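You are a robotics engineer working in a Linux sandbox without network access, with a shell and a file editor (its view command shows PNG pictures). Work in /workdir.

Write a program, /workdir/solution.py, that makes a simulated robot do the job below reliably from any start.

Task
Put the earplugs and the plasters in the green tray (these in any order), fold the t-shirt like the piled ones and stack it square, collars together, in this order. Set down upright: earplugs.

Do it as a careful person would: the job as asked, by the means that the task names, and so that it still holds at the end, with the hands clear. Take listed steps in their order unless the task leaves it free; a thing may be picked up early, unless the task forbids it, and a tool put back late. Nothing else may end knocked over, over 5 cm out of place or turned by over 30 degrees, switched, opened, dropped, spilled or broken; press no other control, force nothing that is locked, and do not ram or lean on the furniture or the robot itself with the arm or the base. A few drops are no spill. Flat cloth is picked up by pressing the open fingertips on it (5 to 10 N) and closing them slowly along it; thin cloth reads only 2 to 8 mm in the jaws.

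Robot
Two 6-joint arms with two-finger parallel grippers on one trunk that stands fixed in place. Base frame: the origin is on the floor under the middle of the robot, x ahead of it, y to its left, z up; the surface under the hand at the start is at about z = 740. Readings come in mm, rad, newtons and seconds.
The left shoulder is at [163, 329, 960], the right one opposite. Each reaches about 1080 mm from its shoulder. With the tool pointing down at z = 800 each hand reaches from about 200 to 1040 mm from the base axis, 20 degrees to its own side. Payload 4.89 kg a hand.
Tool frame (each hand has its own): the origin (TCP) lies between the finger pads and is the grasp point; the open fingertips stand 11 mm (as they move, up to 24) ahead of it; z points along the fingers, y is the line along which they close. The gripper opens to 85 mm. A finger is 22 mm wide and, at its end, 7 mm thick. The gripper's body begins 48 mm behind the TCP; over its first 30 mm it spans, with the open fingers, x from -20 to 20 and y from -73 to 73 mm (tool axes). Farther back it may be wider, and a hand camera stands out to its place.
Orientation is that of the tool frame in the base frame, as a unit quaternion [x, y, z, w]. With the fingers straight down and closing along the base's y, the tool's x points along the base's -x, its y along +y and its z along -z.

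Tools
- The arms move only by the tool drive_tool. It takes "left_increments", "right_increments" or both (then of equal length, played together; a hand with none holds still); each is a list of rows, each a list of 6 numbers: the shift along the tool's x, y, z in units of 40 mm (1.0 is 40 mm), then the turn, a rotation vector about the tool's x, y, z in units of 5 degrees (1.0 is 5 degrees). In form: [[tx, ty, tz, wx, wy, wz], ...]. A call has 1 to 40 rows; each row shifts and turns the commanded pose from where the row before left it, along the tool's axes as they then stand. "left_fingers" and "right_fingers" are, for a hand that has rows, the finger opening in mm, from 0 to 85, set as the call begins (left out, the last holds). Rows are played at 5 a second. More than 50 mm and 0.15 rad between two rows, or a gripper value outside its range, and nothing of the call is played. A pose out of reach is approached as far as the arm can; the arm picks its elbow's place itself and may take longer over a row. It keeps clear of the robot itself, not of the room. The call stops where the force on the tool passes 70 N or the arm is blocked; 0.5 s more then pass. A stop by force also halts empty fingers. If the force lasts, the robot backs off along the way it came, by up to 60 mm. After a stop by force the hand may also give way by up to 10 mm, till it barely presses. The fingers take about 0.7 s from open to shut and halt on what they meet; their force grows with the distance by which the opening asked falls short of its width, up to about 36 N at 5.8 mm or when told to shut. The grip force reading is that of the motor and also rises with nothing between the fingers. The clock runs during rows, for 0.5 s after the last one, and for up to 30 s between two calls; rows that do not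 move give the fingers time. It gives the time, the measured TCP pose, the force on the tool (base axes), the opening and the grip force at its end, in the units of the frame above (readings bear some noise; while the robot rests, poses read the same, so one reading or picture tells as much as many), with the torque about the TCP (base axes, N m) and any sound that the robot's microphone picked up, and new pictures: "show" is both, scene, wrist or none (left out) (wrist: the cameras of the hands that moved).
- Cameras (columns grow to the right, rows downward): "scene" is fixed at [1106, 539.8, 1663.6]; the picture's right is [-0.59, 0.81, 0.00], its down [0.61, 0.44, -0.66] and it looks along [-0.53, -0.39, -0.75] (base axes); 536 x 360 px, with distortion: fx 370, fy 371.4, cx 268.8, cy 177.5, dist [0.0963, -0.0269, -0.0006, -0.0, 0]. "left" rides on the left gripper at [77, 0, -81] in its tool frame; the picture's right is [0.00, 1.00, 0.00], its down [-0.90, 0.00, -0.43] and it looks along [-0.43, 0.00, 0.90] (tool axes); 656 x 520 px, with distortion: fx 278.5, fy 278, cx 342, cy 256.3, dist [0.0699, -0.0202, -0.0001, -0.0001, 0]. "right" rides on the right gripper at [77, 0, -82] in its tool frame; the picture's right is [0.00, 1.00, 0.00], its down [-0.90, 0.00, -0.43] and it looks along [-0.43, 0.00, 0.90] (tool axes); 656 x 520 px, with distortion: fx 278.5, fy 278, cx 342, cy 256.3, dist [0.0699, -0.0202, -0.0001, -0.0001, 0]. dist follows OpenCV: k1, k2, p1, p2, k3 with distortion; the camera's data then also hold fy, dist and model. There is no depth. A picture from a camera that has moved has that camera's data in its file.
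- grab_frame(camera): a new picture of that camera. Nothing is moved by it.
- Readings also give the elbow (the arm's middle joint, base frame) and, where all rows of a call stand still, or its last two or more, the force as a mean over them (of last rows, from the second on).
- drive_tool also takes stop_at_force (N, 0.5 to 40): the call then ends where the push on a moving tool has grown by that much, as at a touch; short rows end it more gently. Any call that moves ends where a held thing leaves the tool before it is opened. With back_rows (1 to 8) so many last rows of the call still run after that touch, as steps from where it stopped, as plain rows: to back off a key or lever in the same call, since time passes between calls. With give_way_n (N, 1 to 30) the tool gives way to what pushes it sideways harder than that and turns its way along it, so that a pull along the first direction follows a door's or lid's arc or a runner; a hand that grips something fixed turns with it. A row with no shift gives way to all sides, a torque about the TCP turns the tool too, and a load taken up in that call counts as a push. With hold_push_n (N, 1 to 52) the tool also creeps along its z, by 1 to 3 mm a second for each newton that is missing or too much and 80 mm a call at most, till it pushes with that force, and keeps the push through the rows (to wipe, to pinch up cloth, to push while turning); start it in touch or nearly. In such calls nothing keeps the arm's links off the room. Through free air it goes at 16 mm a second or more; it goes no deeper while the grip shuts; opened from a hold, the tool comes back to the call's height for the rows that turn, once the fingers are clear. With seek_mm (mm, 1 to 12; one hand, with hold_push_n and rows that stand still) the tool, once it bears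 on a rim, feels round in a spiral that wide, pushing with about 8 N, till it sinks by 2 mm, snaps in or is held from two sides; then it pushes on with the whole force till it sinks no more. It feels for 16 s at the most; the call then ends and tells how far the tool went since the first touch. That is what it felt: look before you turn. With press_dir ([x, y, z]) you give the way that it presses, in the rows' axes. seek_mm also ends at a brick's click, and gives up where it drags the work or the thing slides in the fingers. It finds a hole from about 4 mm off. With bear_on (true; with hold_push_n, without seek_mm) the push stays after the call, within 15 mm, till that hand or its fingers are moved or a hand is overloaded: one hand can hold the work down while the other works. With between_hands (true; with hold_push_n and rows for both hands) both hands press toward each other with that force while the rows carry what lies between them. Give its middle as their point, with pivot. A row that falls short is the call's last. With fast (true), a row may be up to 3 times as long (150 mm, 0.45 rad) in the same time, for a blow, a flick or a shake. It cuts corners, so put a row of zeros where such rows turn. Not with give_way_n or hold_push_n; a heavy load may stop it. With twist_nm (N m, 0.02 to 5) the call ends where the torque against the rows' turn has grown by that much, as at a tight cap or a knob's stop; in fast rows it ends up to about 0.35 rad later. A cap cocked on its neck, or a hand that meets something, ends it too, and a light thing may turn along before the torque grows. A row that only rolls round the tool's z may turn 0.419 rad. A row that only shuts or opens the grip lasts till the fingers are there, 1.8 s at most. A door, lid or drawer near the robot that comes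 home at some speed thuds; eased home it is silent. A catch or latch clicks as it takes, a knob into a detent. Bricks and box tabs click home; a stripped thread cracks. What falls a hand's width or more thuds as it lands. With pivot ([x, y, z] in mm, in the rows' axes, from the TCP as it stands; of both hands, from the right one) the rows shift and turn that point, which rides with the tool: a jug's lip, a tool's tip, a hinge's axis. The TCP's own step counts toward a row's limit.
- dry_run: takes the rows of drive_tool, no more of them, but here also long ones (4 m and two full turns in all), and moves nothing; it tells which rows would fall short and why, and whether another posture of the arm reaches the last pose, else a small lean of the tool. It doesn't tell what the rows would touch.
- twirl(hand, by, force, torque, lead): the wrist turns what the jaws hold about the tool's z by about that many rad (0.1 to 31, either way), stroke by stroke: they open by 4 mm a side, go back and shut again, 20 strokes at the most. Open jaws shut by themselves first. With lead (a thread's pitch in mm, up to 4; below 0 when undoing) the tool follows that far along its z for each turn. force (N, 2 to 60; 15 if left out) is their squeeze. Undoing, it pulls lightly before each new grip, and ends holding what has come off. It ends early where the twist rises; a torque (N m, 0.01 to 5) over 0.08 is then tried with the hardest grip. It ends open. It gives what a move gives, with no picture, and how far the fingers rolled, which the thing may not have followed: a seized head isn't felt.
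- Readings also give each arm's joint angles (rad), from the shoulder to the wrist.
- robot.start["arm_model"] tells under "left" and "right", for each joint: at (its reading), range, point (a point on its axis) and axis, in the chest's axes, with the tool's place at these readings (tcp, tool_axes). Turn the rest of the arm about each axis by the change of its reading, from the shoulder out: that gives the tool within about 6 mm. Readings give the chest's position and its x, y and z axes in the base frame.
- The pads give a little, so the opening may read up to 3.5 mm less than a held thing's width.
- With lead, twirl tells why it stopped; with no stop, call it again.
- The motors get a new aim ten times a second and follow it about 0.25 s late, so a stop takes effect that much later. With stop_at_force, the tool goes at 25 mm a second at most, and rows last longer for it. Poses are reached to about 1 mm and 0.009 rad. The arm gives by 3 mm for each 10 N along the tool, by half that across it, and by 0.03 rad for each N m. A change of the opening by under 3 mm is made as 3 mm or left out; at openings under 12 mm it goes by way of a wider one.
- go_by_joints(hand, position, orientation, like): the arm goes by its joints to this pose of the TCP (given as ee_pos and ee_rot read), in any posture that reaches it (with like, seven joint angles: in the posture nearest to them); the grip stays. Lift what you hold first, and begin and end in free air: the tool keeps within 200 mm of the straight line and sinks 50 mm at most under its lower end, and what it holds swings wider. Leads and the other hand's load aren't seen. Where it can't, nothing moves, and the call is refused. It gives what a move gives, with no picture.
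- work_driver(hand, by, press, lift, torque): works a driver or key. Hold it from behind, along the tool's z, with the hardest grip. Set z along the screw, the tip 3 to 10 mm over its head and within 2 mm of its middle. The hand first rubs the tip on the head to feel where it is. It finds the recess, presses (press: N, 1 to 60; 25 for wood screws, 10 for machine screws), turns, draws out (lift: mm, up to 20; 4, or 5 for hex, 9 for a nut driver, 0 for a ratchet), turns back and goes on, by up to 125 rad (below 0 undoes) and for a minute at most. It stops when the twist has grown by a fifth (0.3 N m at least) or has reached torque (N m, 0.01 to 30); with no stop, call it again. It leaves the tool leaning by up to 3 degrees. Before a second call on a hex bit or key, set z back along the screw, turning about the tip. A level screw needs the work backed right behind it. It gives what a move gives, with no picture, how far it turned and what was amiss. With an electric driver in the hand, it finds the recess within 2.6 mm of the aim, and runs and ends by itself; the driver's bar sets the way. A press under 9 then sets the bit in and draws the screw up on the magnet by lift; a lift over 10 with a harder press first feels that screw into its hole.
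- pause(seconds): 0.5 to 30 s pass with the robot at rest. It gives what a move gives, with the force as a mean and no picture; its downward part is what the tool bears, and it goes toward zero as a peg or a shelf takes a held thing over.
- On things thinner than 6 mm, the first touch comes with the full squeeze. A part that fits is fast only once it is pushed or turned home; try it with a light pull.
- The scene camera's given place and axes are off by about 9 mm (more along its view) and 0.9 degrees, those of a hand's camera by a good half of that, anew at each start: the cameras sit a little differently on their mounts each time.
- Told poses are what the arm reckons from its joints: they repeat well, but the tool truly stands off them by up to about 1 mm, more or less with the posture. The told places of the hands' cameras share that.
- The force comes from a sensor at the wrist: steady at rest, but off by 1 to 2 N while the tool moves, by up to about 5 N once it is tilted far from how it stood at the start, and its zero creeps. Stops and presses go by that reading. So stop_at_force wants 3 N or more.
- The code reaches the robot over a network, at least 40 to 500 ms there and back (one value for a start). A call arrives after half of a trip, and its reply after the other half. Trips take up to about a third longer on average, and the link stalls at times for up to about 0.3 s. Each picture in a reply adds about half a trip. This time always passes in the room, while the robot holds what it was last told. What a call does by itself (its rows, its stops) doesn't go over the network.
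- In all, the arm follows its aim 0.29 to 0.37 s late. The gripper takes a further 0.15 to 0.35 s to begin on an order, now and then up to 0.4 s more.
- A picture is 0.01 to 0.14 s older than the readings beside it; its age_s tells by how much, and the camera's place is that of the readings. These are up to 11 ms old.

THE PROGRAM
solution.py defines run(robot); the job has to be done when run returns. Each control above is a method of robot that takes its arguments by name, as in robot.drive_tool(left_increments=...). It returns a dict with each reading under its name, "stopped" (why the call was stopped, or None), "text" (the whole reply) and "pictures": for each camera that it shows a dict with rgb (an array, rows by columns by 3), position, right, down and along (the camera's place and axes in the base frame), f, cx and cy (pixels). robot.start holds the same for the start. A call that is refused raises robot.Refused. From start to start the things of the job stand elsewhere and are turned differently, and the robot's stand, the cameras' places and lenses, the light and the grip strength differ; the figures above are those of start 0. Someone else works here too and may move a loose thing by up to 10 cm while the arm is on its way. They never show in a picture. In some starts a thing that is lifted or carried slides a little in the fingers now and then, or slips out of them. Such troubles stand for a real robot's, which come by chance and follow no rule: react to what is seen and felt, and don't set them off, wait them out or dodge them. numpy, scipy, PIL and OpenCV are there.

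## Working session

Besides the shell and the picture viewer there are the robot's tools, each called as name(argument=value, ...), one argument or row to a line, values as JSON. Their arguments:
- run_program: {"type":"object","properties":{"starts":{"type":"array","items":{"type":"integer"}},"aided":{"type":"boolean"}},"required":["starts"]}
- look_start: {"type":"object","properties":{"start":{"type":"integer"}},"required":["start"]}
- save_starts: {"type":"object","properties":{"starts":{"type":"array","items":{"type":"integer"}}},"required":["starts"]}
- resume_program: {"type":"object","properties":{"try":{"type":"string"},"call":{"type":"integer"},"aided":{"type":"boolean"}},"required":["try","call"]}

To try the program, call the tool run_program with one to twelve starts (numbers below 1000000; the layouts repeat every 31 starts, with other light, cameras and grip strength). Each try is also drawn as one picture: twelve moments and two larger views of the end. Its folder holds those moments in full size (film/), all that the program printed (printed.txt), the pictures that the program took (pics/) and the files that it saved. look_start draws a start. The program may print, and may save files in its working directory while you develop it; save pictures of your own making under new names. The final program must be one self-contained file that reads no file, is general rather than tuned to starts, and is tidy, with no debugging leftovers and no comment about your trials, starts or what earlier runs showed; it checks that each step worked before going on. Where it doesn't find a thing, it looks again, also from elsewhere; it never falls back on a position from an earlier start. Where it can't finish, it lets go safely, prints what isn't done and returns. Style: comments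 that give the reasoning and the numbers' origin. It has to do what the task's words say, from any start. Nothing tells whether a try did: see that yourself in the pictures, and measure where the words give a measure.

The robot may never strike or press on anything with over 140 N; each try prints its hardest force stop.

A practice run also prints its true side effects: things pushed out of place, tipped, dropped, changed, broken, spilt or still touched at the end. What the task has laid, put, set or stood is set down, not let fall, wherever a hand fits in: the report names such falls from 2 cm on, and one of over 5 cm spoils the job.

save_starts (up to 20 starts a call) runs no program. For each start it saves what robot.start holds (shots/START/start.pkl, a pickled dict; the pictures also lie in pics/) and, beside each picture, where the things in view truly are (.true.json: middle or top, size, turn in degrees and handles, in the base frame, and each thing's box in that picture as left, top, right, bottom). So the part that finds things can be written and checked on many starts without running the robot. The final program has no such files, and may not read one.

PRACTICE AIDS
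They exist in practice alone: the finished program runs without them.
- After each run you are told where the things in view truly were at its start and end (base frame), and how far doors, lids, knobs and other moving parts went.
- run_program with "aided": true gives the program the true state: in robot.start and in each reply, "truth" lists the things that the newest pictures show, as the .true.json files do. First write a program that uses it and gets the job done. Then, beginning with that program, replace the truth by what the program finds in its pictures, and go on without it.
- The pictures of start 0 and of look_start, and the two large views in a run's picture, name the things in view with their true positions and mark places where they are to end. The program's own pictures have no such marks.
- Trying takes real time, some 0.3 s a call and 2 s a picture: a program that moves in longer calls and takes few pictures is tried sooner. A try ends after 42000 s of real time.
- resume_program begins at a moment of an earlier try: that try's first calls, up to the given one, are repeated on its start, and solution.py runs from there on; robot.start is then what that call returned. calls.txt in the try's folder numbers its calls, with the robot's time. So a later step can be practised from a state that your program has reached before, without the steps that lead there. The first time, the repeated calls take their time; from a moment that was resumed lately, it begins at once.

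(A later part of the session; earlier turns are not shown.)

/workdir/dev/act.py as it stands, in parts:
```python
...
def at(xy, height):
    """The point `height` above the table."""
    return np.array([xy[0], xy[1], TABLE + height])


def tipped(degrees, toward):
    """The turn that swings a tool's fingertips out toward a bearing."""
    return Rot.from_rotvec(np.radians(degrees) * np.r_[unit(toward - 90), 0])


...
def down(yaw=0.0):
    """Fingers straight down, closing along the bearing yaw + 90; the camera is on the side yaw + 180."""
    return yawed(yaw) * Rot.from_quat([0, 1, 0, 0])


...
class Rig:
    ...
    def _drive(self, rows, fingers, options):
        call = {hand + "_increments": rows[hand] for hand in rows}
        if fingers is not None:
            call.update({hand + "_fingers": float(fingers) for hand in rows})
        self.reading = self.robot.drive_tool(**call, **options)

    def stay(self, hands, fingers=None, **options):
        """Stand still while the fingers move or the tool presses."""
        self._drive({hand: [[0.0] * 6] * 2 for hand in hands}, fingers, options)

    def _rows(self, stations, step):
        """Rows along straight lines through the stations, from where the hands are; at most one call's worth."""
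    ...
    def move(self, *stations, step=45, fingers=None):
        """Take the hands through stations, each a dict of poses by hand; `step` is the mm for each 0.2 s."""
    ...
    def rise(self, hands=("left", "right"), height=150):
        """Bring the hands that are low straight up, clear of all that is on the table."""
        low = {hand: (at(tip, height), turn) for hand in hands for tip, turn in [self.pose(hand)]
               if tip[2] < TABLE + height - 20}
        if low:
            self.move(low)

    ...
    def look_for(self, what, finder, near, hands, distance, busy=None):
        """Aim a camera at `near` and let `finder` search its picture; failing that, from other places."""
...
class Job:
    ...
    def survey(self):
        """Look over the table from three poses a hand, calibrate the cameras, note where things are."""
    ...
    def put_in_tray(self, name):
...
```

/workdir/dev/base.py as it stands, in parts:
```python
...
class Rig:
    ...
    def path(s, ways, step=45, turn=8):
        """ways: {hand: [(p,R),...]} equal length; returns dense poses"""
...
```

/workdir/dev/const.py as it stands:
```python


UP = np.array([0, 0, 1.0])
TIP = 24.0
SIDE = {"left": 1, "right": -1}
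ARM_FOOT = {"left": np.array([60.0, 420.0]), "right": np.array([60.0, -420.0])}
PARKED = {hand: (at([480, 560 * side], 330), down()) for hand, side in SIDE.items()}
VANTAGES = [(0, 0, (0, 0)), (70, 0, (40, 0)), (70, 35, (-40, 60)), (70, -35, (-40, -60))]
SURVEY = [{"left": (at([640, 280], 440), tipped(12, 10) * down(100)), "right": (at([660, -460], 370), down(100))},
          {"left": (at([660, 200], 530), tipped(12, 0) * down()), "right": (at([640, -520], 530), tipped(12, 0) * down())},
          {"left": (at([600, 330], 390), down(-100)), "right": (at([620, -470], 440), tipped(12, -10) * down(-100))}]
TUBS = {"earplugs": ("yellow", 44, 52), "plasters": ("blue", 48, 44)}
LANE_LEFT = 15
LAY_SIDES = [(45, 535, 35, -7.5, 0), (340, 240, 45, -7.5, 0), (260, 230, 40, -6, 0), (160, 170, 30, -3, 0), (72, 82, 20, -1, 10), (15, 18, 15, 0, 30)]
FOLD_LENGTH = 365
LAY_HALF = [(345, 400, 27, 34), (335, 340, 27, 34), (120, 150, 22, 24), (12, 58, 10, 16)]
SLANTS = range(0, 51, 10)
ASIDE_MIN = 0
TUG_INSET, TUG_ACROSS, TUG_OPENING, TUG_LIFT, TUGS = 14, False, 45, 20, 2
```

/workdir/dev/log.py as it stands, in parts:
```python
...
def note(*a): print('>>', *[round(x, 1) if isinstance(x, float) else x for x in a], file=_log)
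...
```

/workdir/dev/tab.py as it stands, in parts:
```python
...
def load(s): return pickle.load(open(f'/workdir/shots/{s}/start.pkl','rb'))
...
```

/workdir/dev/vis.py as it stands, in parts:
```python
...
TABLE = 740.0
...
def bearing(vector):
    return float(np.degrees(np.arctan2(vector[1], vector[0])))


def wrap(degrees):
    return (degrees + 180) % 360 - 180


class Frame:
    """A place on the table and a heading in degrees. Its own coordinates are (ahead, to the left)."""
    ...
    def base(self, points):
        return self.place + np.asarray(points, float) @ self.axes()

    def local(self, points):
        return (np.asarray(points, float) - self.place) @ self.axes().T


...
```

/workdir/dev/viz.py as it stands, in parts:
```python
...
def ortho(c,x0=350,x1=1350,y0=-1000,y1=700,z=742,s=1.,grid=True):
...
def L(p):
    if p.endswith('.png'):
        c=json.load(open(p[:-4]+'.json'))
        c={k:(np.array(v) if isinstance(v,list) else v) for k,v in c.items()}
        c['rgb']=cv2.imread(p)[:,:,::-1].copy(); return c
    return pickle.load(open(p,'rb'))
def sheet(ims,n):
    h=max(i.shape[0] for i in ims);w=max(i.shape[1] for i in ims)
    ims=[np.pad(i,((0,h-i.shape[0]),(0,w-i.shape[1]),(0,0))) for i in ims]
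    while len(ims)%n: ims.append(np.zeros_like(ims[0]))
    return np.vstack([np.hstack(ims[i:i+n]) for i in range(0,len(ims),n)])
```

View /workdir/v/a.png

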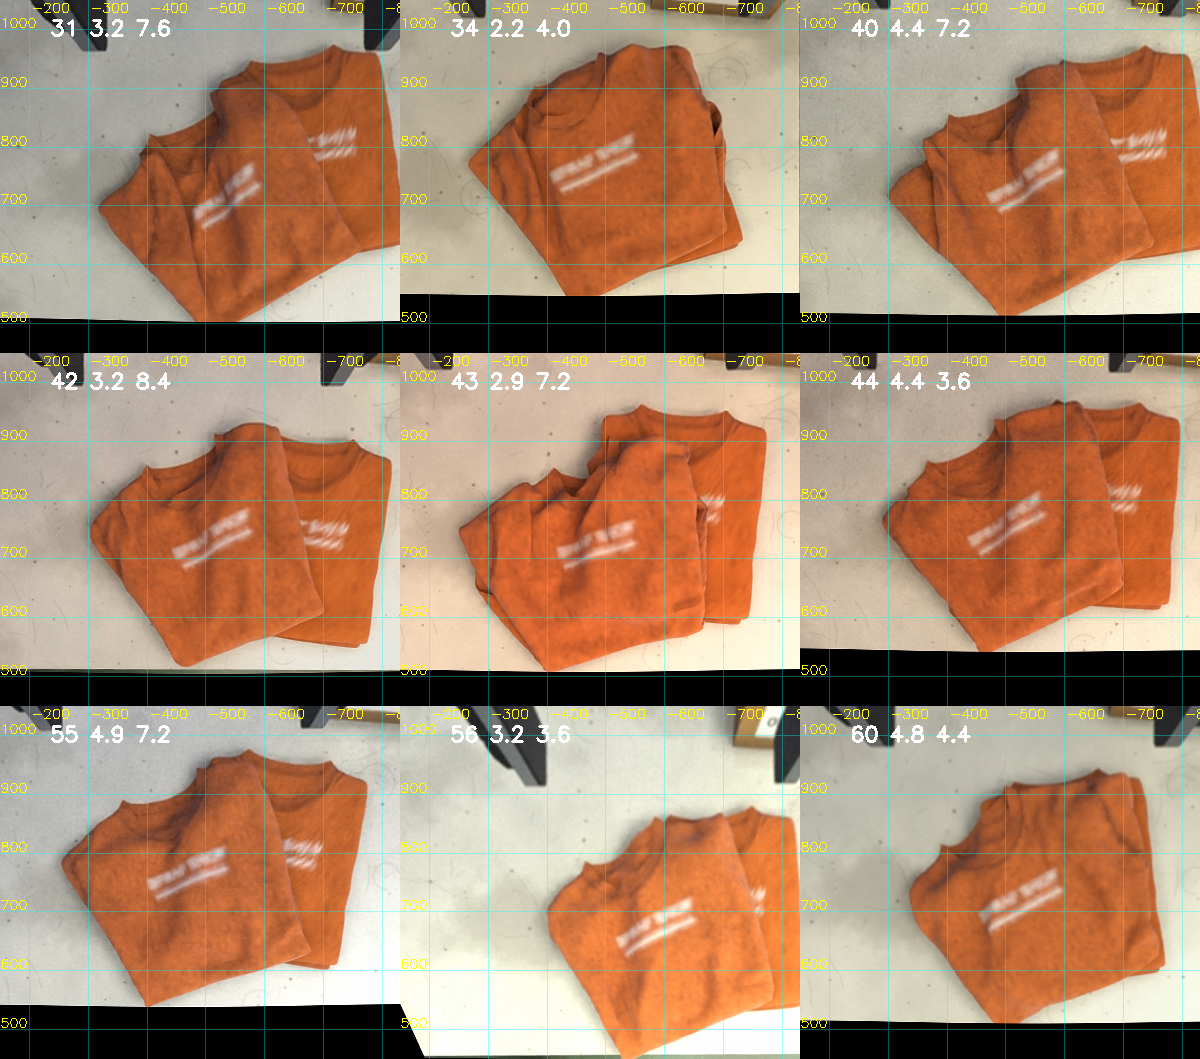

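View /workdir/runs/011_start44/film.png

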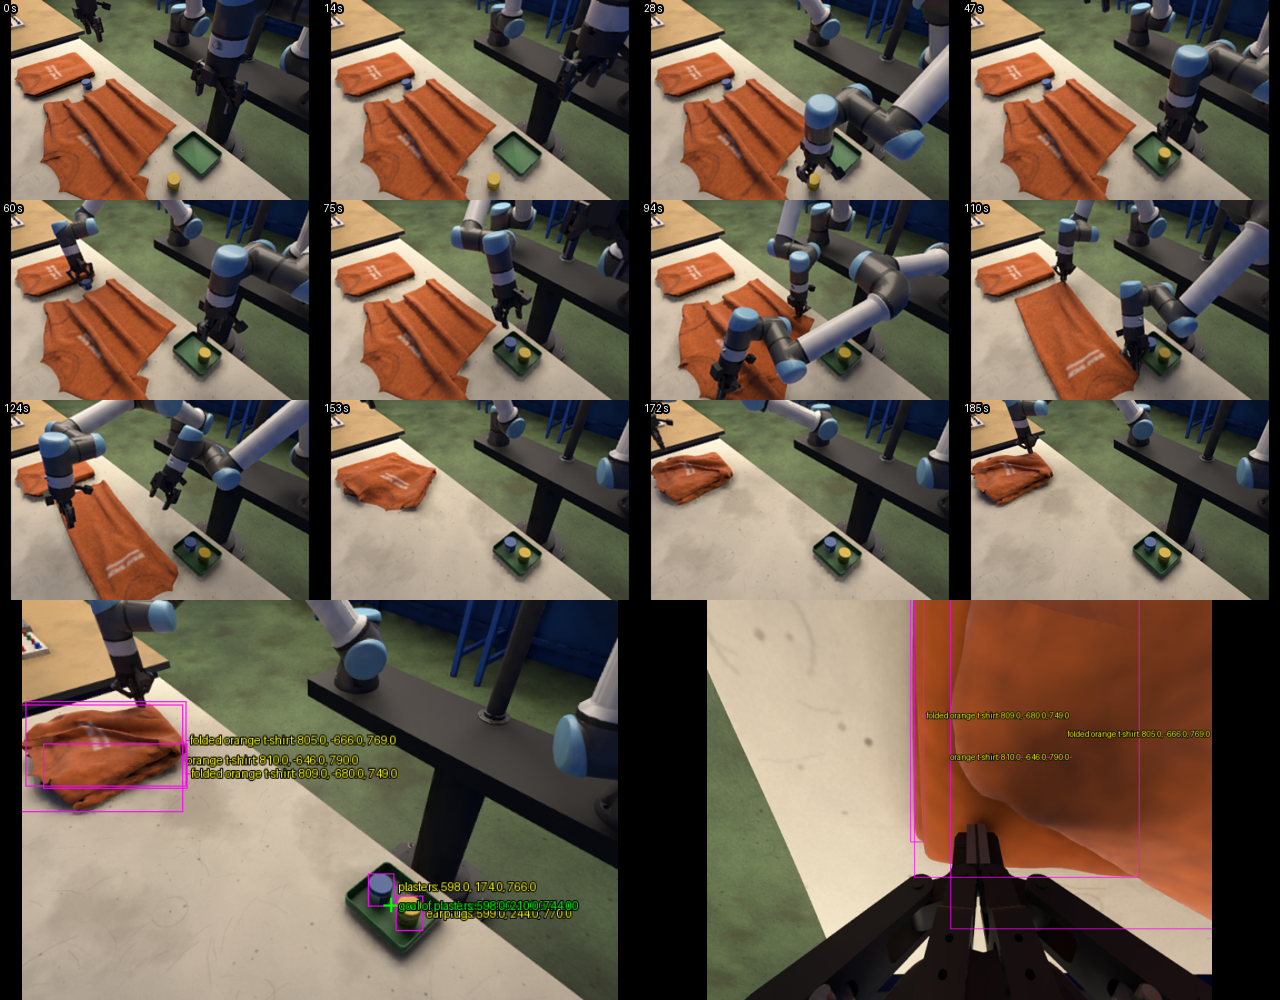

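```bash
cd /workdir; python3 - <<'E'
import pickle,glob
for s in (56,44,42,40):
    for f in sorted(glob.glob(f'runs/011_start{s}/v*.pkl')):
        c=pickle.load(open(f,'rb'))
        t=[x for x in (c['truth'] or []) if 'folded' in x.get('name','')]
        if t and (int(f[-13:-10] if 'right' in f else f[-12:-9])>50 or '011' in f[-14:]): print(s,f[-14:],[{k:v for k,v in x.items() if k not in('name','box','boxes')} for x in t])
E
```

```text
56 v011_right.pkl [{'centre': [705.0, -695.0, 769.0], 'size': [286.0, 372.0, 20.0], 'yaw': -85.0, 'tilt': 0, 'foot_top_z': [760.0, 779.0]}, {'centre': [710.0, -698.0, 749.0], 'size': [286.0, 372.0, 20.0], 'yaw': -88.0, 'tilt': 0, 'foot_top_z': [736.0, 762.0]}]
56 v057_right.pkl [{'centre': [705.0, -695.0, 769.0], 'size': [286.0, 372.0, 20.0], 'yaw': -85.0, 'tilt': 0, 'foot_top_z': [760.0, 779.0]}, {'centre': [710.0, -698.0, 749.0], 'size': [286.0, 372.0, 20.0], 'yaw': -88.0, 'tilt': 0, 'foot_top_z': [736.0, 762.0]}]
56 v066_right.pkl [{'centre': [721.0, -753.0, 769.0], 'size': [286.0, 372.0, 20.0], 'yaw': -101.0, 'tilt': 0, 'foot_top_z': [760.0, 779.0]}, {'centre': [723.0, -760.0, 749.0], 'size': [286.0, 372.0, 20.0], 'yaw': -104.0, 'tilt': 0, 'foot_top_z': [736.0, 762.0]}]
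56 v075_right.pkl [{'centre': [721.0, -753.0, 769.0], 'size': [286.0, 372.0, 20.0], 'yaw': -101.0, 'tilt': 0, 'foot_top_z': [760.0, 779.0]}, {'centre': [723.0, -760.0, 749.0], 'size': [286.0, 372.0, 20.0], 'yaw': -104.0, 'tilt': 0, 'foot_top_z': [736.0, 762.0]}]
44 v011_right.pkl [{'centre': [801.0, -655.0, 769.0], 'size': [286.0, 372.0, 20.0], 'yaw': -93.0, 'tilt': 0, 'foot_top_z': [760.0, 779.0]}, {'centre': [806.0, -667.0, 749.0], 'size': [286.0, 372.0, 20.0], 'yaw': -95.0, 'tilt': 0, 'foot_top_z': [736.0, 762.0]}]
44 v056_right.pkl [{'centre': [801.0, -655.0, 769.0], 'size': [286.0, 372.0, 20.0], 'yaw': -93.0, 'tilt': 0, 'foot_top_z': [760.0, 779.0]}, {'centre': [806.0, -667.0, 749.0], 'size': [286.0, 372.0, 20.0], 'yaw': -95.0, 'tilt': 0, 'foot_top_z': [736.0, 762.0]}]
44 v065_right.pkl [{'centre': [805.0, -666.0, 769.0], 'size': [286.0, 372.0, 20.0], 'yaw': -95.0, 'tilt': 0, 'foot_top_z': [760.0, 779.0]}, {'centre': [809.0, -680.0, 749.0], 'size': [286.0, 372.0, 20.0], 'yaw': -98.0, 'tilt': 0, 'foot_top_z': [736.0, 762.0]}]
42 v011_right.pkl [{'centre': [736.0, -668.0, 769.0], 'size': [286.0, 372.0, 20.0], 'yaw': -97.0, 'tilt': 0, 'foot_top_z': [760.0, 779.0]}, {'centre': [740.0, -681.0, 749.0], 'size': [286.0, 372.0, 20.0], 'yaw': -99.0, 'tilt': 0, 'foot_top_z': [736.0, 762.0]}]
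42 v057_right.pkl [{'centre': [736.0, -668.0, 769.0], 'size': [286.0, 372.0, 20.0], 'yaw': -97.0, 'tilt': 0, 'foot_top_z': [760.0, 779.0]}, {'centre': [740.0, -681.0, 749.0], 'size': [286.0, 372.0, 20.0], 'yaw': -99.0, 'tilt': 0, 'foot_top_z': [736.0, 762.0]}]
42 v066_right.pkl [{'centre': [736.0, -669.0, 769.0], 'size': [286.0, 372.0, 20.0], 'yaw': -97.0, 'tilt': 0, 'foot_top_z': [760.0, 779.0]}, {'centre': [740.0, -681.0, 749.0], 'size': [286.0, 372.0, 20.0], 'yaw': -99.0, 'tilt': 0, 'foot_top_z': [736.0, 762.0]}]
42 v075_right.pkl [{'centre': [736.0, -669.0, 769.0], 'size': [286.0, 372.0, 20.0], 'yaw': -97.0, 'tilt': 0, 'foot_top_z': [760.0, 779.0]}, {'centre': [740.0, -681.0, 749.0], 'size': [286.0, 372.0, 20.0], 'yaw': -99.0, 'tilt': 0, 'foot_top_z': [736.0, 762.0]}]
40 v011_right.pkl [{'centre': [790.0, -702.0, 769.0], 'size': [286.0, 372.0, 20.0], 'yaw': -80.0, 'tilt': 0, 'foot_top_z': [760.0, 779.0]}, {'centre': [795.0, -701.0, 749.0], 'size': [286.0, 372.0, 20.0], 'yaw': -82.0, 'tilt': 0, 'foot_top_z': [736.0, 762.0]}]
40 v057_right.pkl [{'centre': [790.0, -702.0, 769.0], 'size': [286.0, 372.0, 20.0], 'yaw': -80.0, 'tilt': 0, 'foot_top_z': [760.0, 779.0]}]
40 v066_right.pkl [{'centre': [790.0, -702.0, 769.0], 'size': [286.0, 372.0, 20.0], 'yaw': -80.0, 'tilt': 0, 'foot_top_z': [760.0, 779.0]}, {'centre': [795.0, -701.0, 749.0], 'size': [286.0, 372.0, 20.0], 'yaw': -82.0, 'tilt': 0, 'foot_top_z': [736.0, 762.0]}]
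```

```bash
cd /workdir; ls shots | head -40 | tr '\n' ' '; python3 - <<'E'
import json,glob,numpy as np
for s in range(31):
    T={}
    for f in glob.glob(f'shots/{s}/pics/*.true.json'):
        j=json.load(open(f))
        for x in (j if isinstance(j,list) else j.get('things',j.get('truth'))):
            T[(x['name'],round(x.get('middle',x.get('top',[0,0,0]))[2]))]=x
    if s<1: print(T)
    print(s,[(k[0][:7],np.round(x.get('middle',x.get('top'))[:2]).astype(int).tolist(),round(x.get('turn',0))) for k,x in T.items() if 'earp' not in k[0] and 'plast' not in k[0]])
E
```

```text
0 1 10 11 12 13 14 15 16 17 18 19 2 20 21 22 23 24 25 26 27 28 29 3 30 4 5 6 7 8 9 {('earplugs', 0): {'name': 'earplugs', 'centre': [814.0, 331.0, 766.0], 'size': [44.0, 44.0, 52.0], 'yaw': -122.0, 'tilt': 0, 'foot_top_z': [740.0, 792.0], 'box': [154, 413, 197, 460]}, ('green tray', 744): {'name': 'green tray', 'top': [598.0, 210.0, 744.0], 'size': [142.0, 122.0], 'yaw': -90.0}, ('plasters', 0): {'name': 'plasters', 'centre': [727.0, -456.0, 762.0], 'size': [48.0, 48.0, 44.0], 'yaw': -109.0, 'tilt': 0, 'foot_top_z': [740.0, 784.0]}, ('orange t-shirt', 0): {'name': 'orange t-shirt', 'centre': [807.0, -129.0, 750.0], 'corners': [[937.0, -467.0, 745.0], [876.0, 246.0, 742.0], [550.0, 56.0, 742.0], [574.0, -417.0, 750.0]], 'top_z': 785.0, 'own_corners': [[550.0, 56.0, 742.0], [574.0, -417.0, 750.0], [947.0, -443.0, 743.0], [871.0, 239.0, 766.0]], 'lies_open': 0.7, 'neck': [1035.0, -86.0, 742.0], 'box': [-3, 367, 51, 443]}, ('folded orange t-shirt', 0): {'name': 'folded orange t-shirt', 'centre': [803.0, -682.0, 749.0], 'size': [286.0, 372.0, 20.0], 'yaw': -82.0, 'tilt': 0, 'foot_top_z': [736.0, 762.0]}}Traceback (most recent call last):
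  File "<stdin>", line 9, in <module>
TypeError: 'NoneType' object is not subscriptable
```

```bash
cd /workdir; python3 - <<'E'
import json,glob,numpy as np
for s in range(31):
    T={}
    for f in glob.glob(f'shots/{s}/pics/*.true.json'):
        j=json.load(open(f))
        for x in (j if isinstance(j,list) else j.get('things',j.get('truth'))):
            p=x.get('centre',x.get('top'))
            T[(x['name'],round(p[2]) if 'folded' in x['name'] else 0)]=(p,x.get('yaw',0))
    print(s,*[f"{k[0][:6]}{k[1] or ''}:{int(p[0])},{int(p[1])},{int(y)}" for k,(p,y) in sorted(T.items())])
E
```

```text
0 earplu:814,331,-122 folded749:803,-682,-82 folded769:798,-683,-80 green :598,210,-90 orange:807,-129,0 plaste:727,-456,-109
1 earplu:705,324,-100 green :548,310,-90 orange:757,-29,0 plaste:674,-347,-101
2 earplu:642,412,82 folded749:626,-580,-96 folded769:621,-567,-93 green :498,310,-90 orange:707,-29,0 plaste:718,-364,-105
3 earplu:790,375,-117 green :598,360,-90 orange:807,21,0 plaste:736,-309,-104
4 earplu:723,398,-102 green :548,410,-90 orange:757,71,0 plaste:672,-244,-67
5 earplu:698,370,35 green :548,260,-90 orange:757,-79,0 plaste:684,-399,-60
6 earplu:691,436,-1 green :548,360,-90 orange:757,21,0 plaste:738,-271,-86
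7 earplu:744,378,-67 green :598,360,-90 orange:807,21,0 plaste:802,-314,-93
8 earplu:752,412,-79 green :598,360,-90 orange:807,21,0 plaste:792,-304,-92
9 earplu:746,254,-167 green :598,210,-90 orange:807,-129,0 plaste:733,-465,-51
10 earplu:664,325,-75 green :548,360,-90 orange:757,21,0 plaste:690,-291,-85
11 earplu:737,175,-109 green :598,210,-90 orange:807,-129,0 plaste:768,-452,-70
12 earplu:718,377,103 green :598,260,-90 orange:807,-79,0 plaste:791,-412,-85
13 earplu:752,236,102 green :598,210,-90 orange:807,-129,0 plaste:718,-451,-99
14 earplu:802,471,61 green :548,360,-90 orange:757,21,0 plaste:724,-276,-97
15 earplu:673,254,-111 green :548,310,-90 orange:757,-29,0 plaste:748,-329,-114
16 earplu:730,231,-102 folded749:721,-658,-98 folded769:717,-645,-96 green :548,210,-90 orange:757,-129,0 plaste:651,-438,-94
17 earplu:760,483,-32 green :548,410,-90 orange:757,71,0 plaste:726,-245,-84
18 earplu:676,514,172 green :548,410,-90 orange:757,71,0 plaste:680,-244,-90
19 earplu:747,315,-104 green :548,260,-90 orange:757,-79,0 plaste:729,-415,-81
20 earplu:745,253,-95 green :598,260,-90 orange:807,-79,0 plaste:672,-421,-100
21 earplu:643,449,-155 folded749:662,-533,-104 folded769:660,-526,-101 green :498,360,-90 orange:707,21,0 plaste:662,-286,-94
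22 earplu:836,356,14 folded749:764,-690,-79 folded769:760,-687,-77 green :598,210,-90 orange:807,-129,0 plaste:797,-430,-80
23 earplu:717,363,160 folded749:772,-622,-96 folded769:767,-609,-93 green :598,260,-90 orange:807,-79,0 plaste:666,-406,-87
24 earplu:723,258,158 folded749:807,-629,-102 folded769:804,-620,-100 green :598,260,-90 orange:807,-79,0 plaste:729,-393,-81
25 earplu:705,341,-52 green :548,210,-90 orange:757,-129,0 plaste:711,-462,-89
26 earplu:713,360,-65 green :548,360,-90 orange:757,21,0 plaste:720,-275,-86
27 earplu:728,339,-121 folded749:739,-579,-86 folded769:734,-579,-83 green :598,310,-90 orange:807,-29,0 plaste:779,-344,-72
28 earplu:697,383,60 green :548,410,-90 orange:757,71,0 plaste:740,-246,-66
29 earplu:778,359,62 folded769:769,-606,-82 green :598,260,-90 orange:807,-79,0 plaste:745,-391,-101
30 earplu:675,392,-103 green :548,360,-90 orange:757,21,0 plaste:601,-328,-88
```

```bash
cd /workdir; python3 - <<'E'
import sys; sys.path.insert(0,'dev')
from viz import *
ims=[]
for s in (44,34):
    out=None
    for n in ('v002_left','v003_right','v008_left','v009_right','v005_left','v006_right'):
        im=ortho(L(f'runs/011_start{s}/{n}.pkl'),300,1400,-1200,1100,z=741,s=2.2,grid=True)
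        m=ortho(dict(L(f'runs/011_start{s}/{n}.pkl'),rgb=np.pad(np.full((270,656,3),255,np.uint8),((0,250),(0,0),(0,0)))),300,1400,-1200,1100,z=741,s=2.2,grid=False)[...,0]>200
        out=im if out is None else np.where(m[...,None],im,out)
    ims.append(out)
cv2.imwrite('v/a.png',sheet(ims,1))
E
```

```text
(no output)
```

View /workdir/v/a.png

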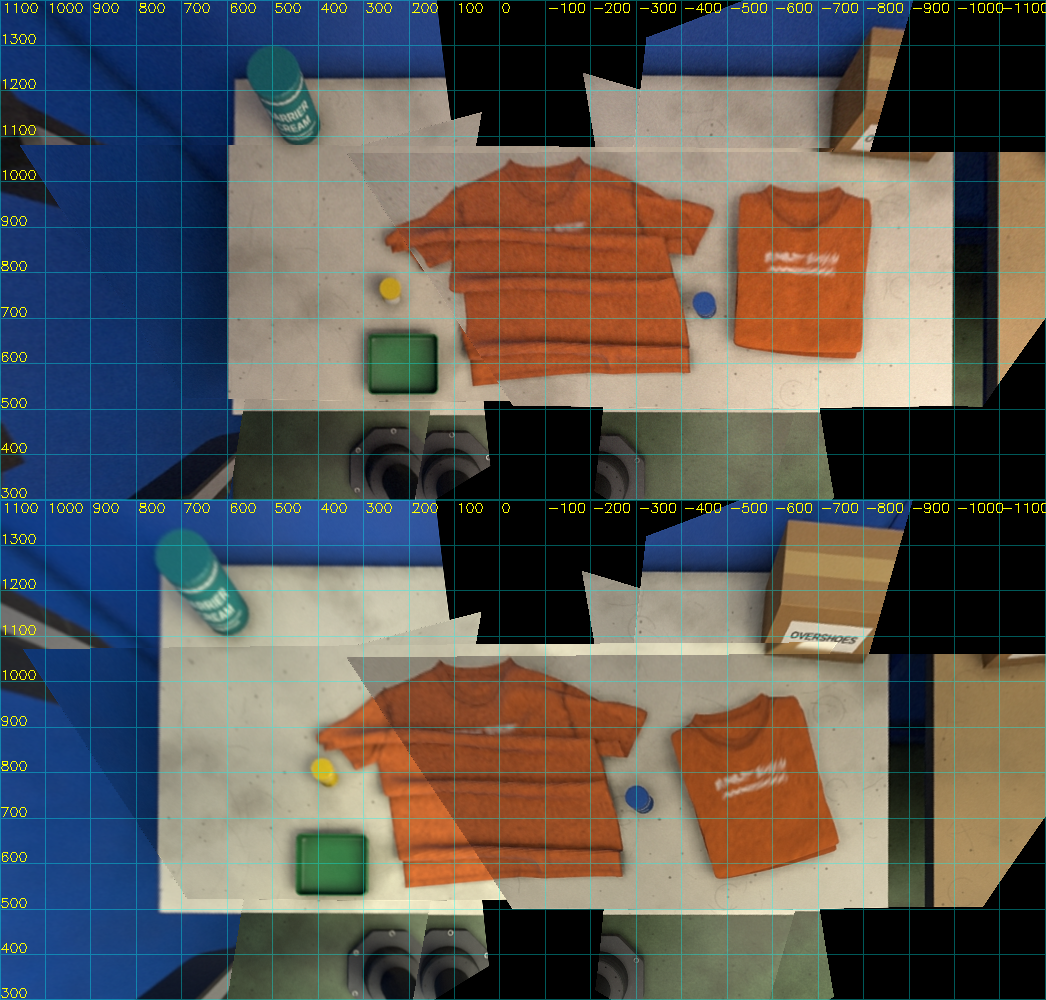

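```bash
cd /workdir; cat > dev/e7.py <<'E'


def twist(a, b):
    """Constant body velocity (mm, rad) that takes frame a to frame b."""
    w = np.radians(wrap(b.heading - a.heading))
    chord = Frame((0, 0), -np.degrees(w) / 2).base(a.local(b.place))
    return chord / np.sinc(w / 2 / np.pi), w

def glide(a, b, n):
    v, w = twist(a, b)
    return [Frame(a.base(Frame((0, 0), np.degrees(w * s) / 2).base(v * s * np.sinc(w * s / 2 / np.pi))), a.heading + np.degrees(w * s)) for s in np.linspace(0, 1, n + 1)]

def look(job, near, want):
    pile = job.rig.look_for("pile", find_pile, near.place, ["right"], 420)[0]
    note('pile', pile.place, pile.heading, 'error', want.local(pile.place), wrap(pile.heading - want.heading))
    return pile

def top(job, a, b, force, rho):
    rig = job.rig
    v, w = twist(a, b); u = v / np.linalg.norm(v); d = rho ** 2 * w / np.linalg.norm(v)
    p = np.clip(d, -70, 70) * np.array([u[1], -u[0]])
    yaw = wrap(bearing(u) + 90 + 90) % 180 - 90 if 0 else 0
    note('top', v, np.degrees(w), p)
    pose = lambda f, h: {"right": (at(f.base(p), h - 13), down(f.heading + yaw))}
    rig.move(pose(a, 120), pose(a, 45), fingers=85)
    rig.stay(["right"], hold_push_n=force)
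    h = rig.pose("right")[0][2] - TABLE + 13
    rows, rest = rig._rows([pose(f, h) for f in glide(a, b, 4)[1:]], 14)
    rig._drive(rows, None, {"hold_push_n": force})
    rig.rise(["right"])

def side(job, a, b, s, rho, lean, height):
    rig = job.rig
    v, w = twist(a, b); u = v / np.linalg.norm(v); d = rho ** 2 * w / np.linalg.norm(v)
    x = (d + s * 143 * u[0]) / u[1]
    note('side', v, np.degrees(w), x)
    x = np.clip(x, -120, 100)
    pose = lambda f, gap, h: {"right": (at(f.base([x, s * (143 + 11 + gap - 13 * np.sin(np.radians(lean)))]), h - 13), tipped(lean, f.heading - 90 * s) * down(f.heading - 90 * s))}
    rig.move(pose(a, 25, 120), pose(a, 25, height), fingers=85)
    g = glide(a, b, 4)
    rig.move(*[pose(f, 0, height) for f in g[:3]], step=14)
    rig.move(*[pose(f, 0, height) for f in g[3:]], step=14)
    rig.move(pose(b, 25, height), pose(b, 25, 120))

def run(robot):
    job = Job(robot)
    job.survey()
    home = look(job, job.pile[0], job.pile[0])
    job.put_in_tray("plasters")
    mv = lambda f, x, y, t: Frame(f.base([x, y]), f.heading + t)
    g = mv(home, -60, -110, -15); top(job, home, g, FORCE, RHO); a = look(job, g, g)
    g = mv(a, 30, 120, 15); side(job, a, g, -1, RHO, 0, 25); a = look(job, g, g)
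    g = mv(a, -55, -120, 0); side(job, a, g, 1, RHO, 20, 15); a = look(job, g, g)
    g = mv(a, 60, 100, 0); side(job, a, g, -1, RHO, 0, 10); a = look(job, g, g)
E
cat > dev/var7.py <<'E'
VARIANTS={62:dict(FORCE=15,RHO=180),63:dict(FORCE=25,RHO=130),64:dict(FORCE=10,RHO=220)}
E
cat dev/vis.py dev/act.py dev/const.py dev/e7.py dev/log.py dev/var7.py > solution.py; python3 -m py_compile solution.py
```

```text
(no output)
```

run_program(
  starts=[62,63,64],
  aided=true,
)

```text
start 62: the program ran to its end; ended at 104 s after 55 calls; force stops 0; side effects: none; picture: runs/012_start62/film.png
truly, at the start (base frame, mm): earplugs middle [814.0, 331.0, 766.0], turned -122.0 degrees; green tray top [598.0, 210.0, 744.0], turned -90.0 degrees; plasters middle [726.0, -457.0, 762.0], turned -109.0 degrees; orange t-shirt middle [807.0, -129.0, 750.0], its own corners (two of the hem, then the upper outer ends) [[550.0, 56.0, 742.0], [574.0, -418.0, 750.0], [947.0, -443.0, 743.0], [871.0, 238.0, 766.0]], the middle of its top edge [1035.0, -86.0, 742.0], 70% lying open; green tray middle [598.0, 210.0, 755.0], turned -90.0 degrees
truly, at the end (base frame, mm): earplugs middle [814.0, 331.0, 766.0], turned -122.0 degrees; green tray top [598.0, 210.0, 744.0], turned -90.0 degrees; plasters middle [601.0, 177.0, 766.0], turned -109.0 degrees; orange t-shirt middle [807.0, -129.0, 750.0], its own corners (two of the hem, then the upper outer ends) [[550.0, 56.0, 742.0], [574.0, -418.0, 750.0], [947.0, -443.0, 743.0], [871.0, 238.0, 766.0]], the middle of its top edge [1035.0, -86.0, 742.0], 70% lying open; folded orange t-shirt middle [778.0, -699.0, 769.0], turned -77.0 degrees; folded orange t-shirt middle [789.0, -696.0, 749.0], turned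 -80.0 degrees

start 63: the program ran to its end; ended at 60 s after 26 calls; force stops 0; side effects: wj pile was pushed out of place; picture: runs/012_start63/film.png
truly, at the start (base frame, mm): earplugs middle [705.0, 324.0, 766.0], turned -100.0 degrees; green tray top [548.0, 310.0, 744.0], turned -90.0 degrees; plasters middle [674.0, -347.0, 762.0], turned -101.0 degrees; orange t-shirt middle [757.0, -29.0, 750.0], its own corners (two of the hem, then the upper outer ends) [[500.0, 156.0, 742.0], [524.0, -318.0, 750.0], [897.0, -343.0, 743.0], [821.0, 338.0, 766.0]], the middle of its top edge [985.0, 14.0, 742.0], 70% lying open; green tray middle [548.0, 310.0, 755.0], turned -90.0 degrees
truly, at the end (base frame, mm): earplugs middle [705.0, 324.0, 766.0], turned -100.0 degrees; green tray top [548.0, 310.0, 744.0], turned -90.0 degrees; plasters middle [548.0, 275.0, 766.0], turned -102.0 degrees; orange t-shirt middle [757.0, -29.0, 750.0], its own corners (two of the hem, then the upper outer ends) [[500.0, 156.0, 742.0], [524.0, -318.0, 750.0], [897.0, -343.0, 743.0], [821.0, 338.0, 766.0]], the middle of its top edge [985.0, 14.0, 742.0], 70% lying open; folded orange t-shirt middle [695.0, -674.0, 769.0], turned -89.0 degrees; folded orange t-shirt middle [702.0, -682.0, 749.0], turned -92.0 degrees; overshoe carton middle [1080.0, -740.0, 795.0], turned -95.0 degrees
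FAILED Trouble('the right hand stopped short of [ 728. -694.  890.]')

start 64: the program ran to its end; ended at 12 s after 9 calls; force stops 0; side effects: none; picture: runs/012_start64/film.png
truly, at the start (base frame, mm): earplugs middle [642.0, 412.0, 766.0], turned 82.0 degrees; green tray top [498.0, 310.0, 744.0], turned -90.0 degrees; plasters middle [718.0, -364.0, 762.0], turned -105.0 degrees; orange t-shirt middle [707.0, -29.0, 750.0], its own corners (two of the hem, then the upper outer ends) [[450.0, 156.0, 742.0], [474.0, -318.0, 750.0], [847.0, -343.0, 743.0], [771.0, 338.0, 766.0]], the middle of its top edge [935.0, 14.0, 742.0], 70% lying open; green tray middle [498.0, 310.0, 755.0], turned -90.0 degrees; folded orange t-shirt middle [621.0, -567.0, 769.0], turned -93.0 degrees
truly, at the end (base frame, mm): earplugs middle [642.0, 412.0, 766.0], turned 82.0 degrees; green tray top [498.0, 310.0, 744.0], turned -90.0 degrees; plasters middle [718.0, -364.0, 762.0], turned -105.0 degrees; orange t-shirt middle [707.0, -29.0, 750.0], its own corners (two of the hem, then the upper outer ends) [[450.0, 156.0, 742.0], [474.0, -318.0, 750.0], [847.0, -343.0, 743.0], [771.0, 338.0, 766.0]], the middle of its top edge [935.0, 14.0, 742.0], 70% lying open; green tray middle [498.0, 310.0, 755.0], turned -90.0 degrees; folded orange t-shirt middle [621.0, -567.0, 769.0], turned -93.0 degrees
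FAILED TypeError("'NoneType' object is not subscriptable")
```

```bash
cd /workdir; sed -n '10,200p' runs/012_start62/log.txt | grep -v "look_for\|put_in\|view" | cut -c1-170; echo; sed -n '10,200p' runs/012_start63/log.txt | grep -v "look_for\|put_in\|view" | cut -c1-170 | head -24; python3 - <<'E'
import sys; sys.path.insert(0,'dev')
from viz import *
cv2.imwrite('v/a.png',sheet([L(f'runs/012_start64/{n}.pkl')['rgb'][:,:,::-1] for n in ('v003_right','v006_right','v009_right')],3))
E
```

```text
>> pile [ 802.2 -683.4] 8.7 error [ 0.7 -1.1] -0.9
>> top [ -45.3 -117.2] -15.0 [ 63.  -24.3]
#23 t47 r156 top:move |r [866,-699,772] F[0,0,0] w85.3  
#24 t48 r161 top:stay |r [866,-699,763] F[-2,0,6] w85.3  
#25 t51 r177 run:top |r [822,-830,762] F[4,6,14] w86.1  
#26 t53 r183 top:move |r [821,-831,881] F[0,0,-1] w85.3  
>> pile [ 766.4 -794.4] -3.6 error [6.1 7.5] 2.7
>> side [ 45.5 115.4] 15.0 17.1
#29 t59 r200 side:move |r [773,-975,752] F[0,0,0] w85.3  
#30 t61 r209 side:move |r [816,-888,753] F[0,-1,0] w85.3  
#31 t63 r218 side:move |r [851,-824,752] F[0,-2,0] w85.3  
#32 t65 r222 side:move |r [856,-850,846] F[0,0,0] w85.3  
>> pile [ 782.5 -681.3] 13.2 error [-21.9  -0.5] 1.8
>> side [ -55. -120.] 0.0 65.5
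#42 t79 r262 side:move |r [808,-498,742] F[-1,1,0] w85.3  
#43 t82 r271 side:move |r [798,-586,741] F[0,1,0] w85.3  
#44 t84 r279 side:move |r [786,-650,743] F[0,3,2] w85.5  
#45 t85 r282 side:move |r [780,-626,847] F[0,0,-1] w85.3  
>> pile [ 754.9 -806.9] 11.4 error [-0.6  4.1] -1.8
>> side [ 60. 100.] 0.0 -85.8
#49 t93 r300 side:move |r [705,-999,737] F[0,0,0] w85.3  
#50 t95 r309 side:move |r [720,-920,737] F[-1,-1,0] w85.3  
#51 t97 r317 side:move |r [740,-865,737] F[-1,-1,0] w85.3  
#52 t99 r321 side:move |r [746,-890,847] F[0,0,-1] w85.3  
>> pile [ 782.4 -698.3] 13.4 error [-11.5   1. ] 2.0

>> pile [ 733.4 -562.7] 9.7 error [ 0.5 -0.3] -1.1
>> top [ -45.3 -117.2] -15.0 [ 32.8 -12.7]
#23 t53 r167 top:move |r [768,-569,773] F[0,-1,0] w85.1  
#24 t54 r172 top:stay |r [769,-569,763] F[-1,0,5] w85.1  
#25 t58 r192 run:top |r [728,-694,761] F[4,8,24] w86.5  
#26 t59 r200 top:move |r [725,-695,877] F[0,0,0] w85.1  
Traceback (most recent call last):
  File "solution.py", line 812, in run
    try: _run0(robot)
         ~~~~~^^^^^^^
  File "solution.py", line 786, in run
    g = mv(home, -60, -110, -15); top(job, home, g, FORCE, RHO); a = look(job, g, g)
                                  ~~~^^^^^^^^^^^^^^^^^^^^^^^^^^
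  File "solution.py", line 765, in top
    rig.rise(["right"])
    ~~~~~~~~^^^^^^^^^^^
  File "solution.py", line 464, in rise
    self.move(low)
    ~~~~~~~~~^^^^^
  File "solution.py", line 449, in move
    raise Trouble(f"the {hand} hand stopped short of {np.round(tip)}")
<run_path>.Trouble: the right hand stopped short of [ 728. -694.  890.]
```

View /workdir/v/a.png

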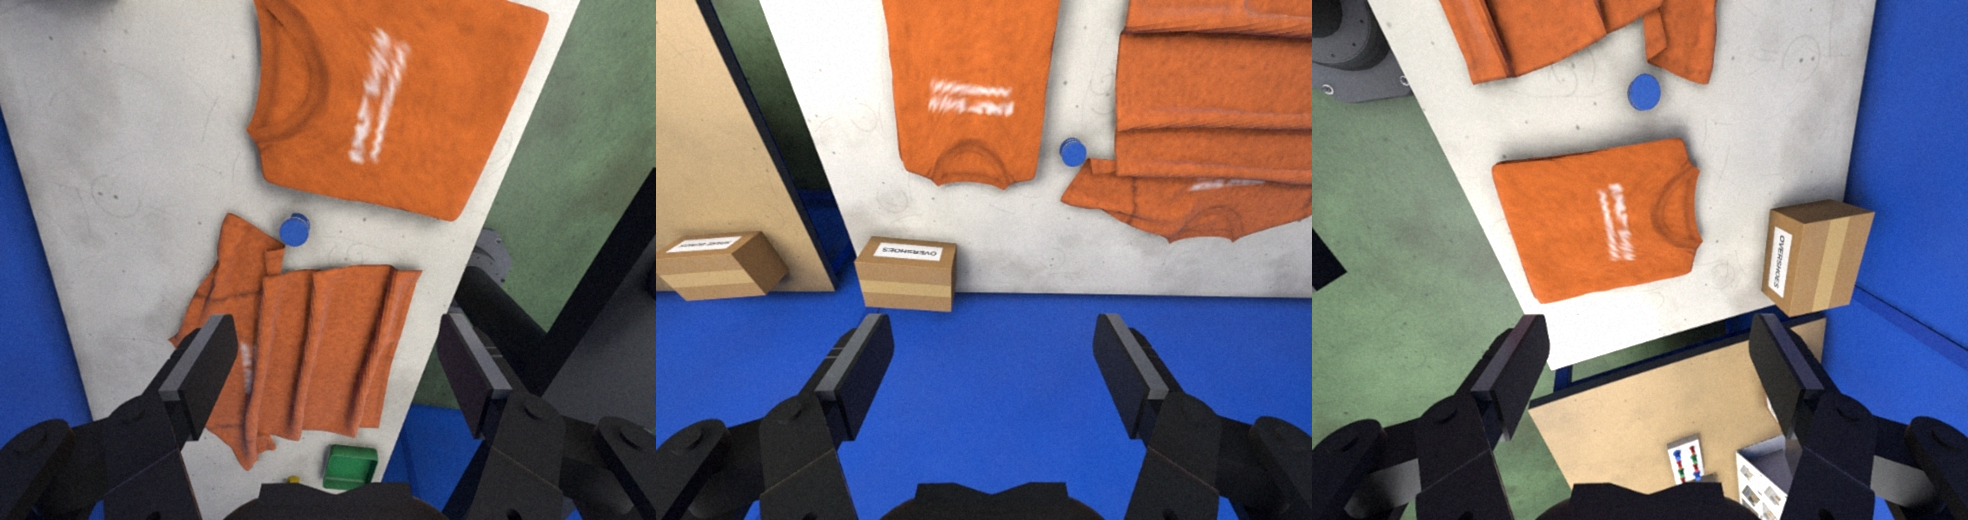

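```bash
cd /workdir; grep -A8 ">> lay" runs/011_start58/log.txt | cut -c1-420; grep -B3 -A2 "left the tool" runs/011_start52/log.txt | cut -c1-420 | head; grep -A5 ">> lay" runs/011_start48/log.txt | cut -c1-200; grep -l "left the tool" runs/*/log.txt runs/*/printed.txt; ls runs | cut -c1-3 | uniq -c | tr '\n' ' '; python3 - <<'E'
import cv2,glob,numpy as np
f=cv2.imread('runs/011_start58/film.png'); cv2.imwrite('v/a.png',f[600:])
E
```

```text
>> lay 97 [-20.  80.] 10.0 (np.float64(97.01807222623157), array([  47.5, -123.1]), np.float64(-90.0), np.float64(0.45986490738025054))
#47 t112 r2292 fold_in_half:move |r [923,-42,873] F[0,0,0] w85.1 |l [619,108,875] F[1,-1,-1] w85.1  
#48 t115 r2335 fold_in_half:move |l [680,-11,754] F[1,-2,0] w45.1 |r [925,-43,752] F[-1,0,0] w45.1  
#49 t116 r2466 fold_in_half:stay |l [682,-11,749] F[1,-2,-1] w45.1 |r [926,-43,747] F[-2,1,2] w45.1  
#50 t122 r3127 fold_in_half:stay |l [686,-12,748] F[0,0,8] w7.8 |r [927,-43,746] F[-1,2,7] w6.7  
#51 t124 r3316 fold_in_half:move |l [679,-11,888] F[1,-2,-1] w0.0 |r [926,-44,889] F[-2,1,-1] w3.3 stopped in row 5 (left hand): the held thing left the tool; the commanded pose is now the  [('stopped in row 5 (left hand)', 'the held thing left the tool; the commanded pose is now the measured one')]
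Traceback (most recent call last):
  File "solution.py", line 758, in run
    try: _run0(robot)
#16 t28 r136 put_in_tray:stay |l [644,450,764] F[0,0,0] w43.5  
#17 t31 r155 look_for:move |r [526,71,1219] F[0,0,-1] w85.3  
#18 view right
#19 t33 r166 put_in_tray:move |l [547,414,810] F[0,0,0] w0.0 stopped in row 6 (left hand): the held thing left the tool; the commanded pose is now the  [('stopped in row 6 (left hand)', 'the held thing left the tool; the commanded pose is now the measured one')]
Traceback (most recent call last):
  File "solution.py", line 758, in run
--
             ^^^^^^^^^^^^^^^^^^^^^^^^^^^^^^^^^^^^^^^^^^^^^^^^^^^^
  File "solution.py", line 444, in move
    raise Trouble(self.reading["stopped"])
>> lay 21 [ 0. 20.] 0.0 (np.float64(21.354297491688147), array([  -2.5, -126.6]), np.float64(-90.0), np.float64(0.09028649944588096))
#48 t106 r2360 fold_in_half:move |r [881,57,873] F[1,1,0] w84.9 |l [569,207,874] F[1,3,0] w84.9  
#49 t108 r2402 fold_in_half:move |l [631,87,754] F[0,3,1] w44.9 |r [883,56,752] F[0,1,0] w44.9  
#50 t109 r2497 fold_in_half:stay |l [632,87,752] F[0,3,1] w44.9 |r [884,56,747] F[0,0,0] w44.9  
#51 t112 r2836 fold_in_half:stay |l [635,87,748] F[-1,1,7] w0.0 |r [886,56,748] F[0,0,8] w6.9  
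Traceback (most recent call last):
runs/011_start52/log.txt
runs/011_start58/log.txt
runs/011_start52/printed.txt
runs/011_start58/printed.txt
      1 003       1 004       2 005       6 006       1 007      10 008      12 009       2 010      12 011       3 012 
```

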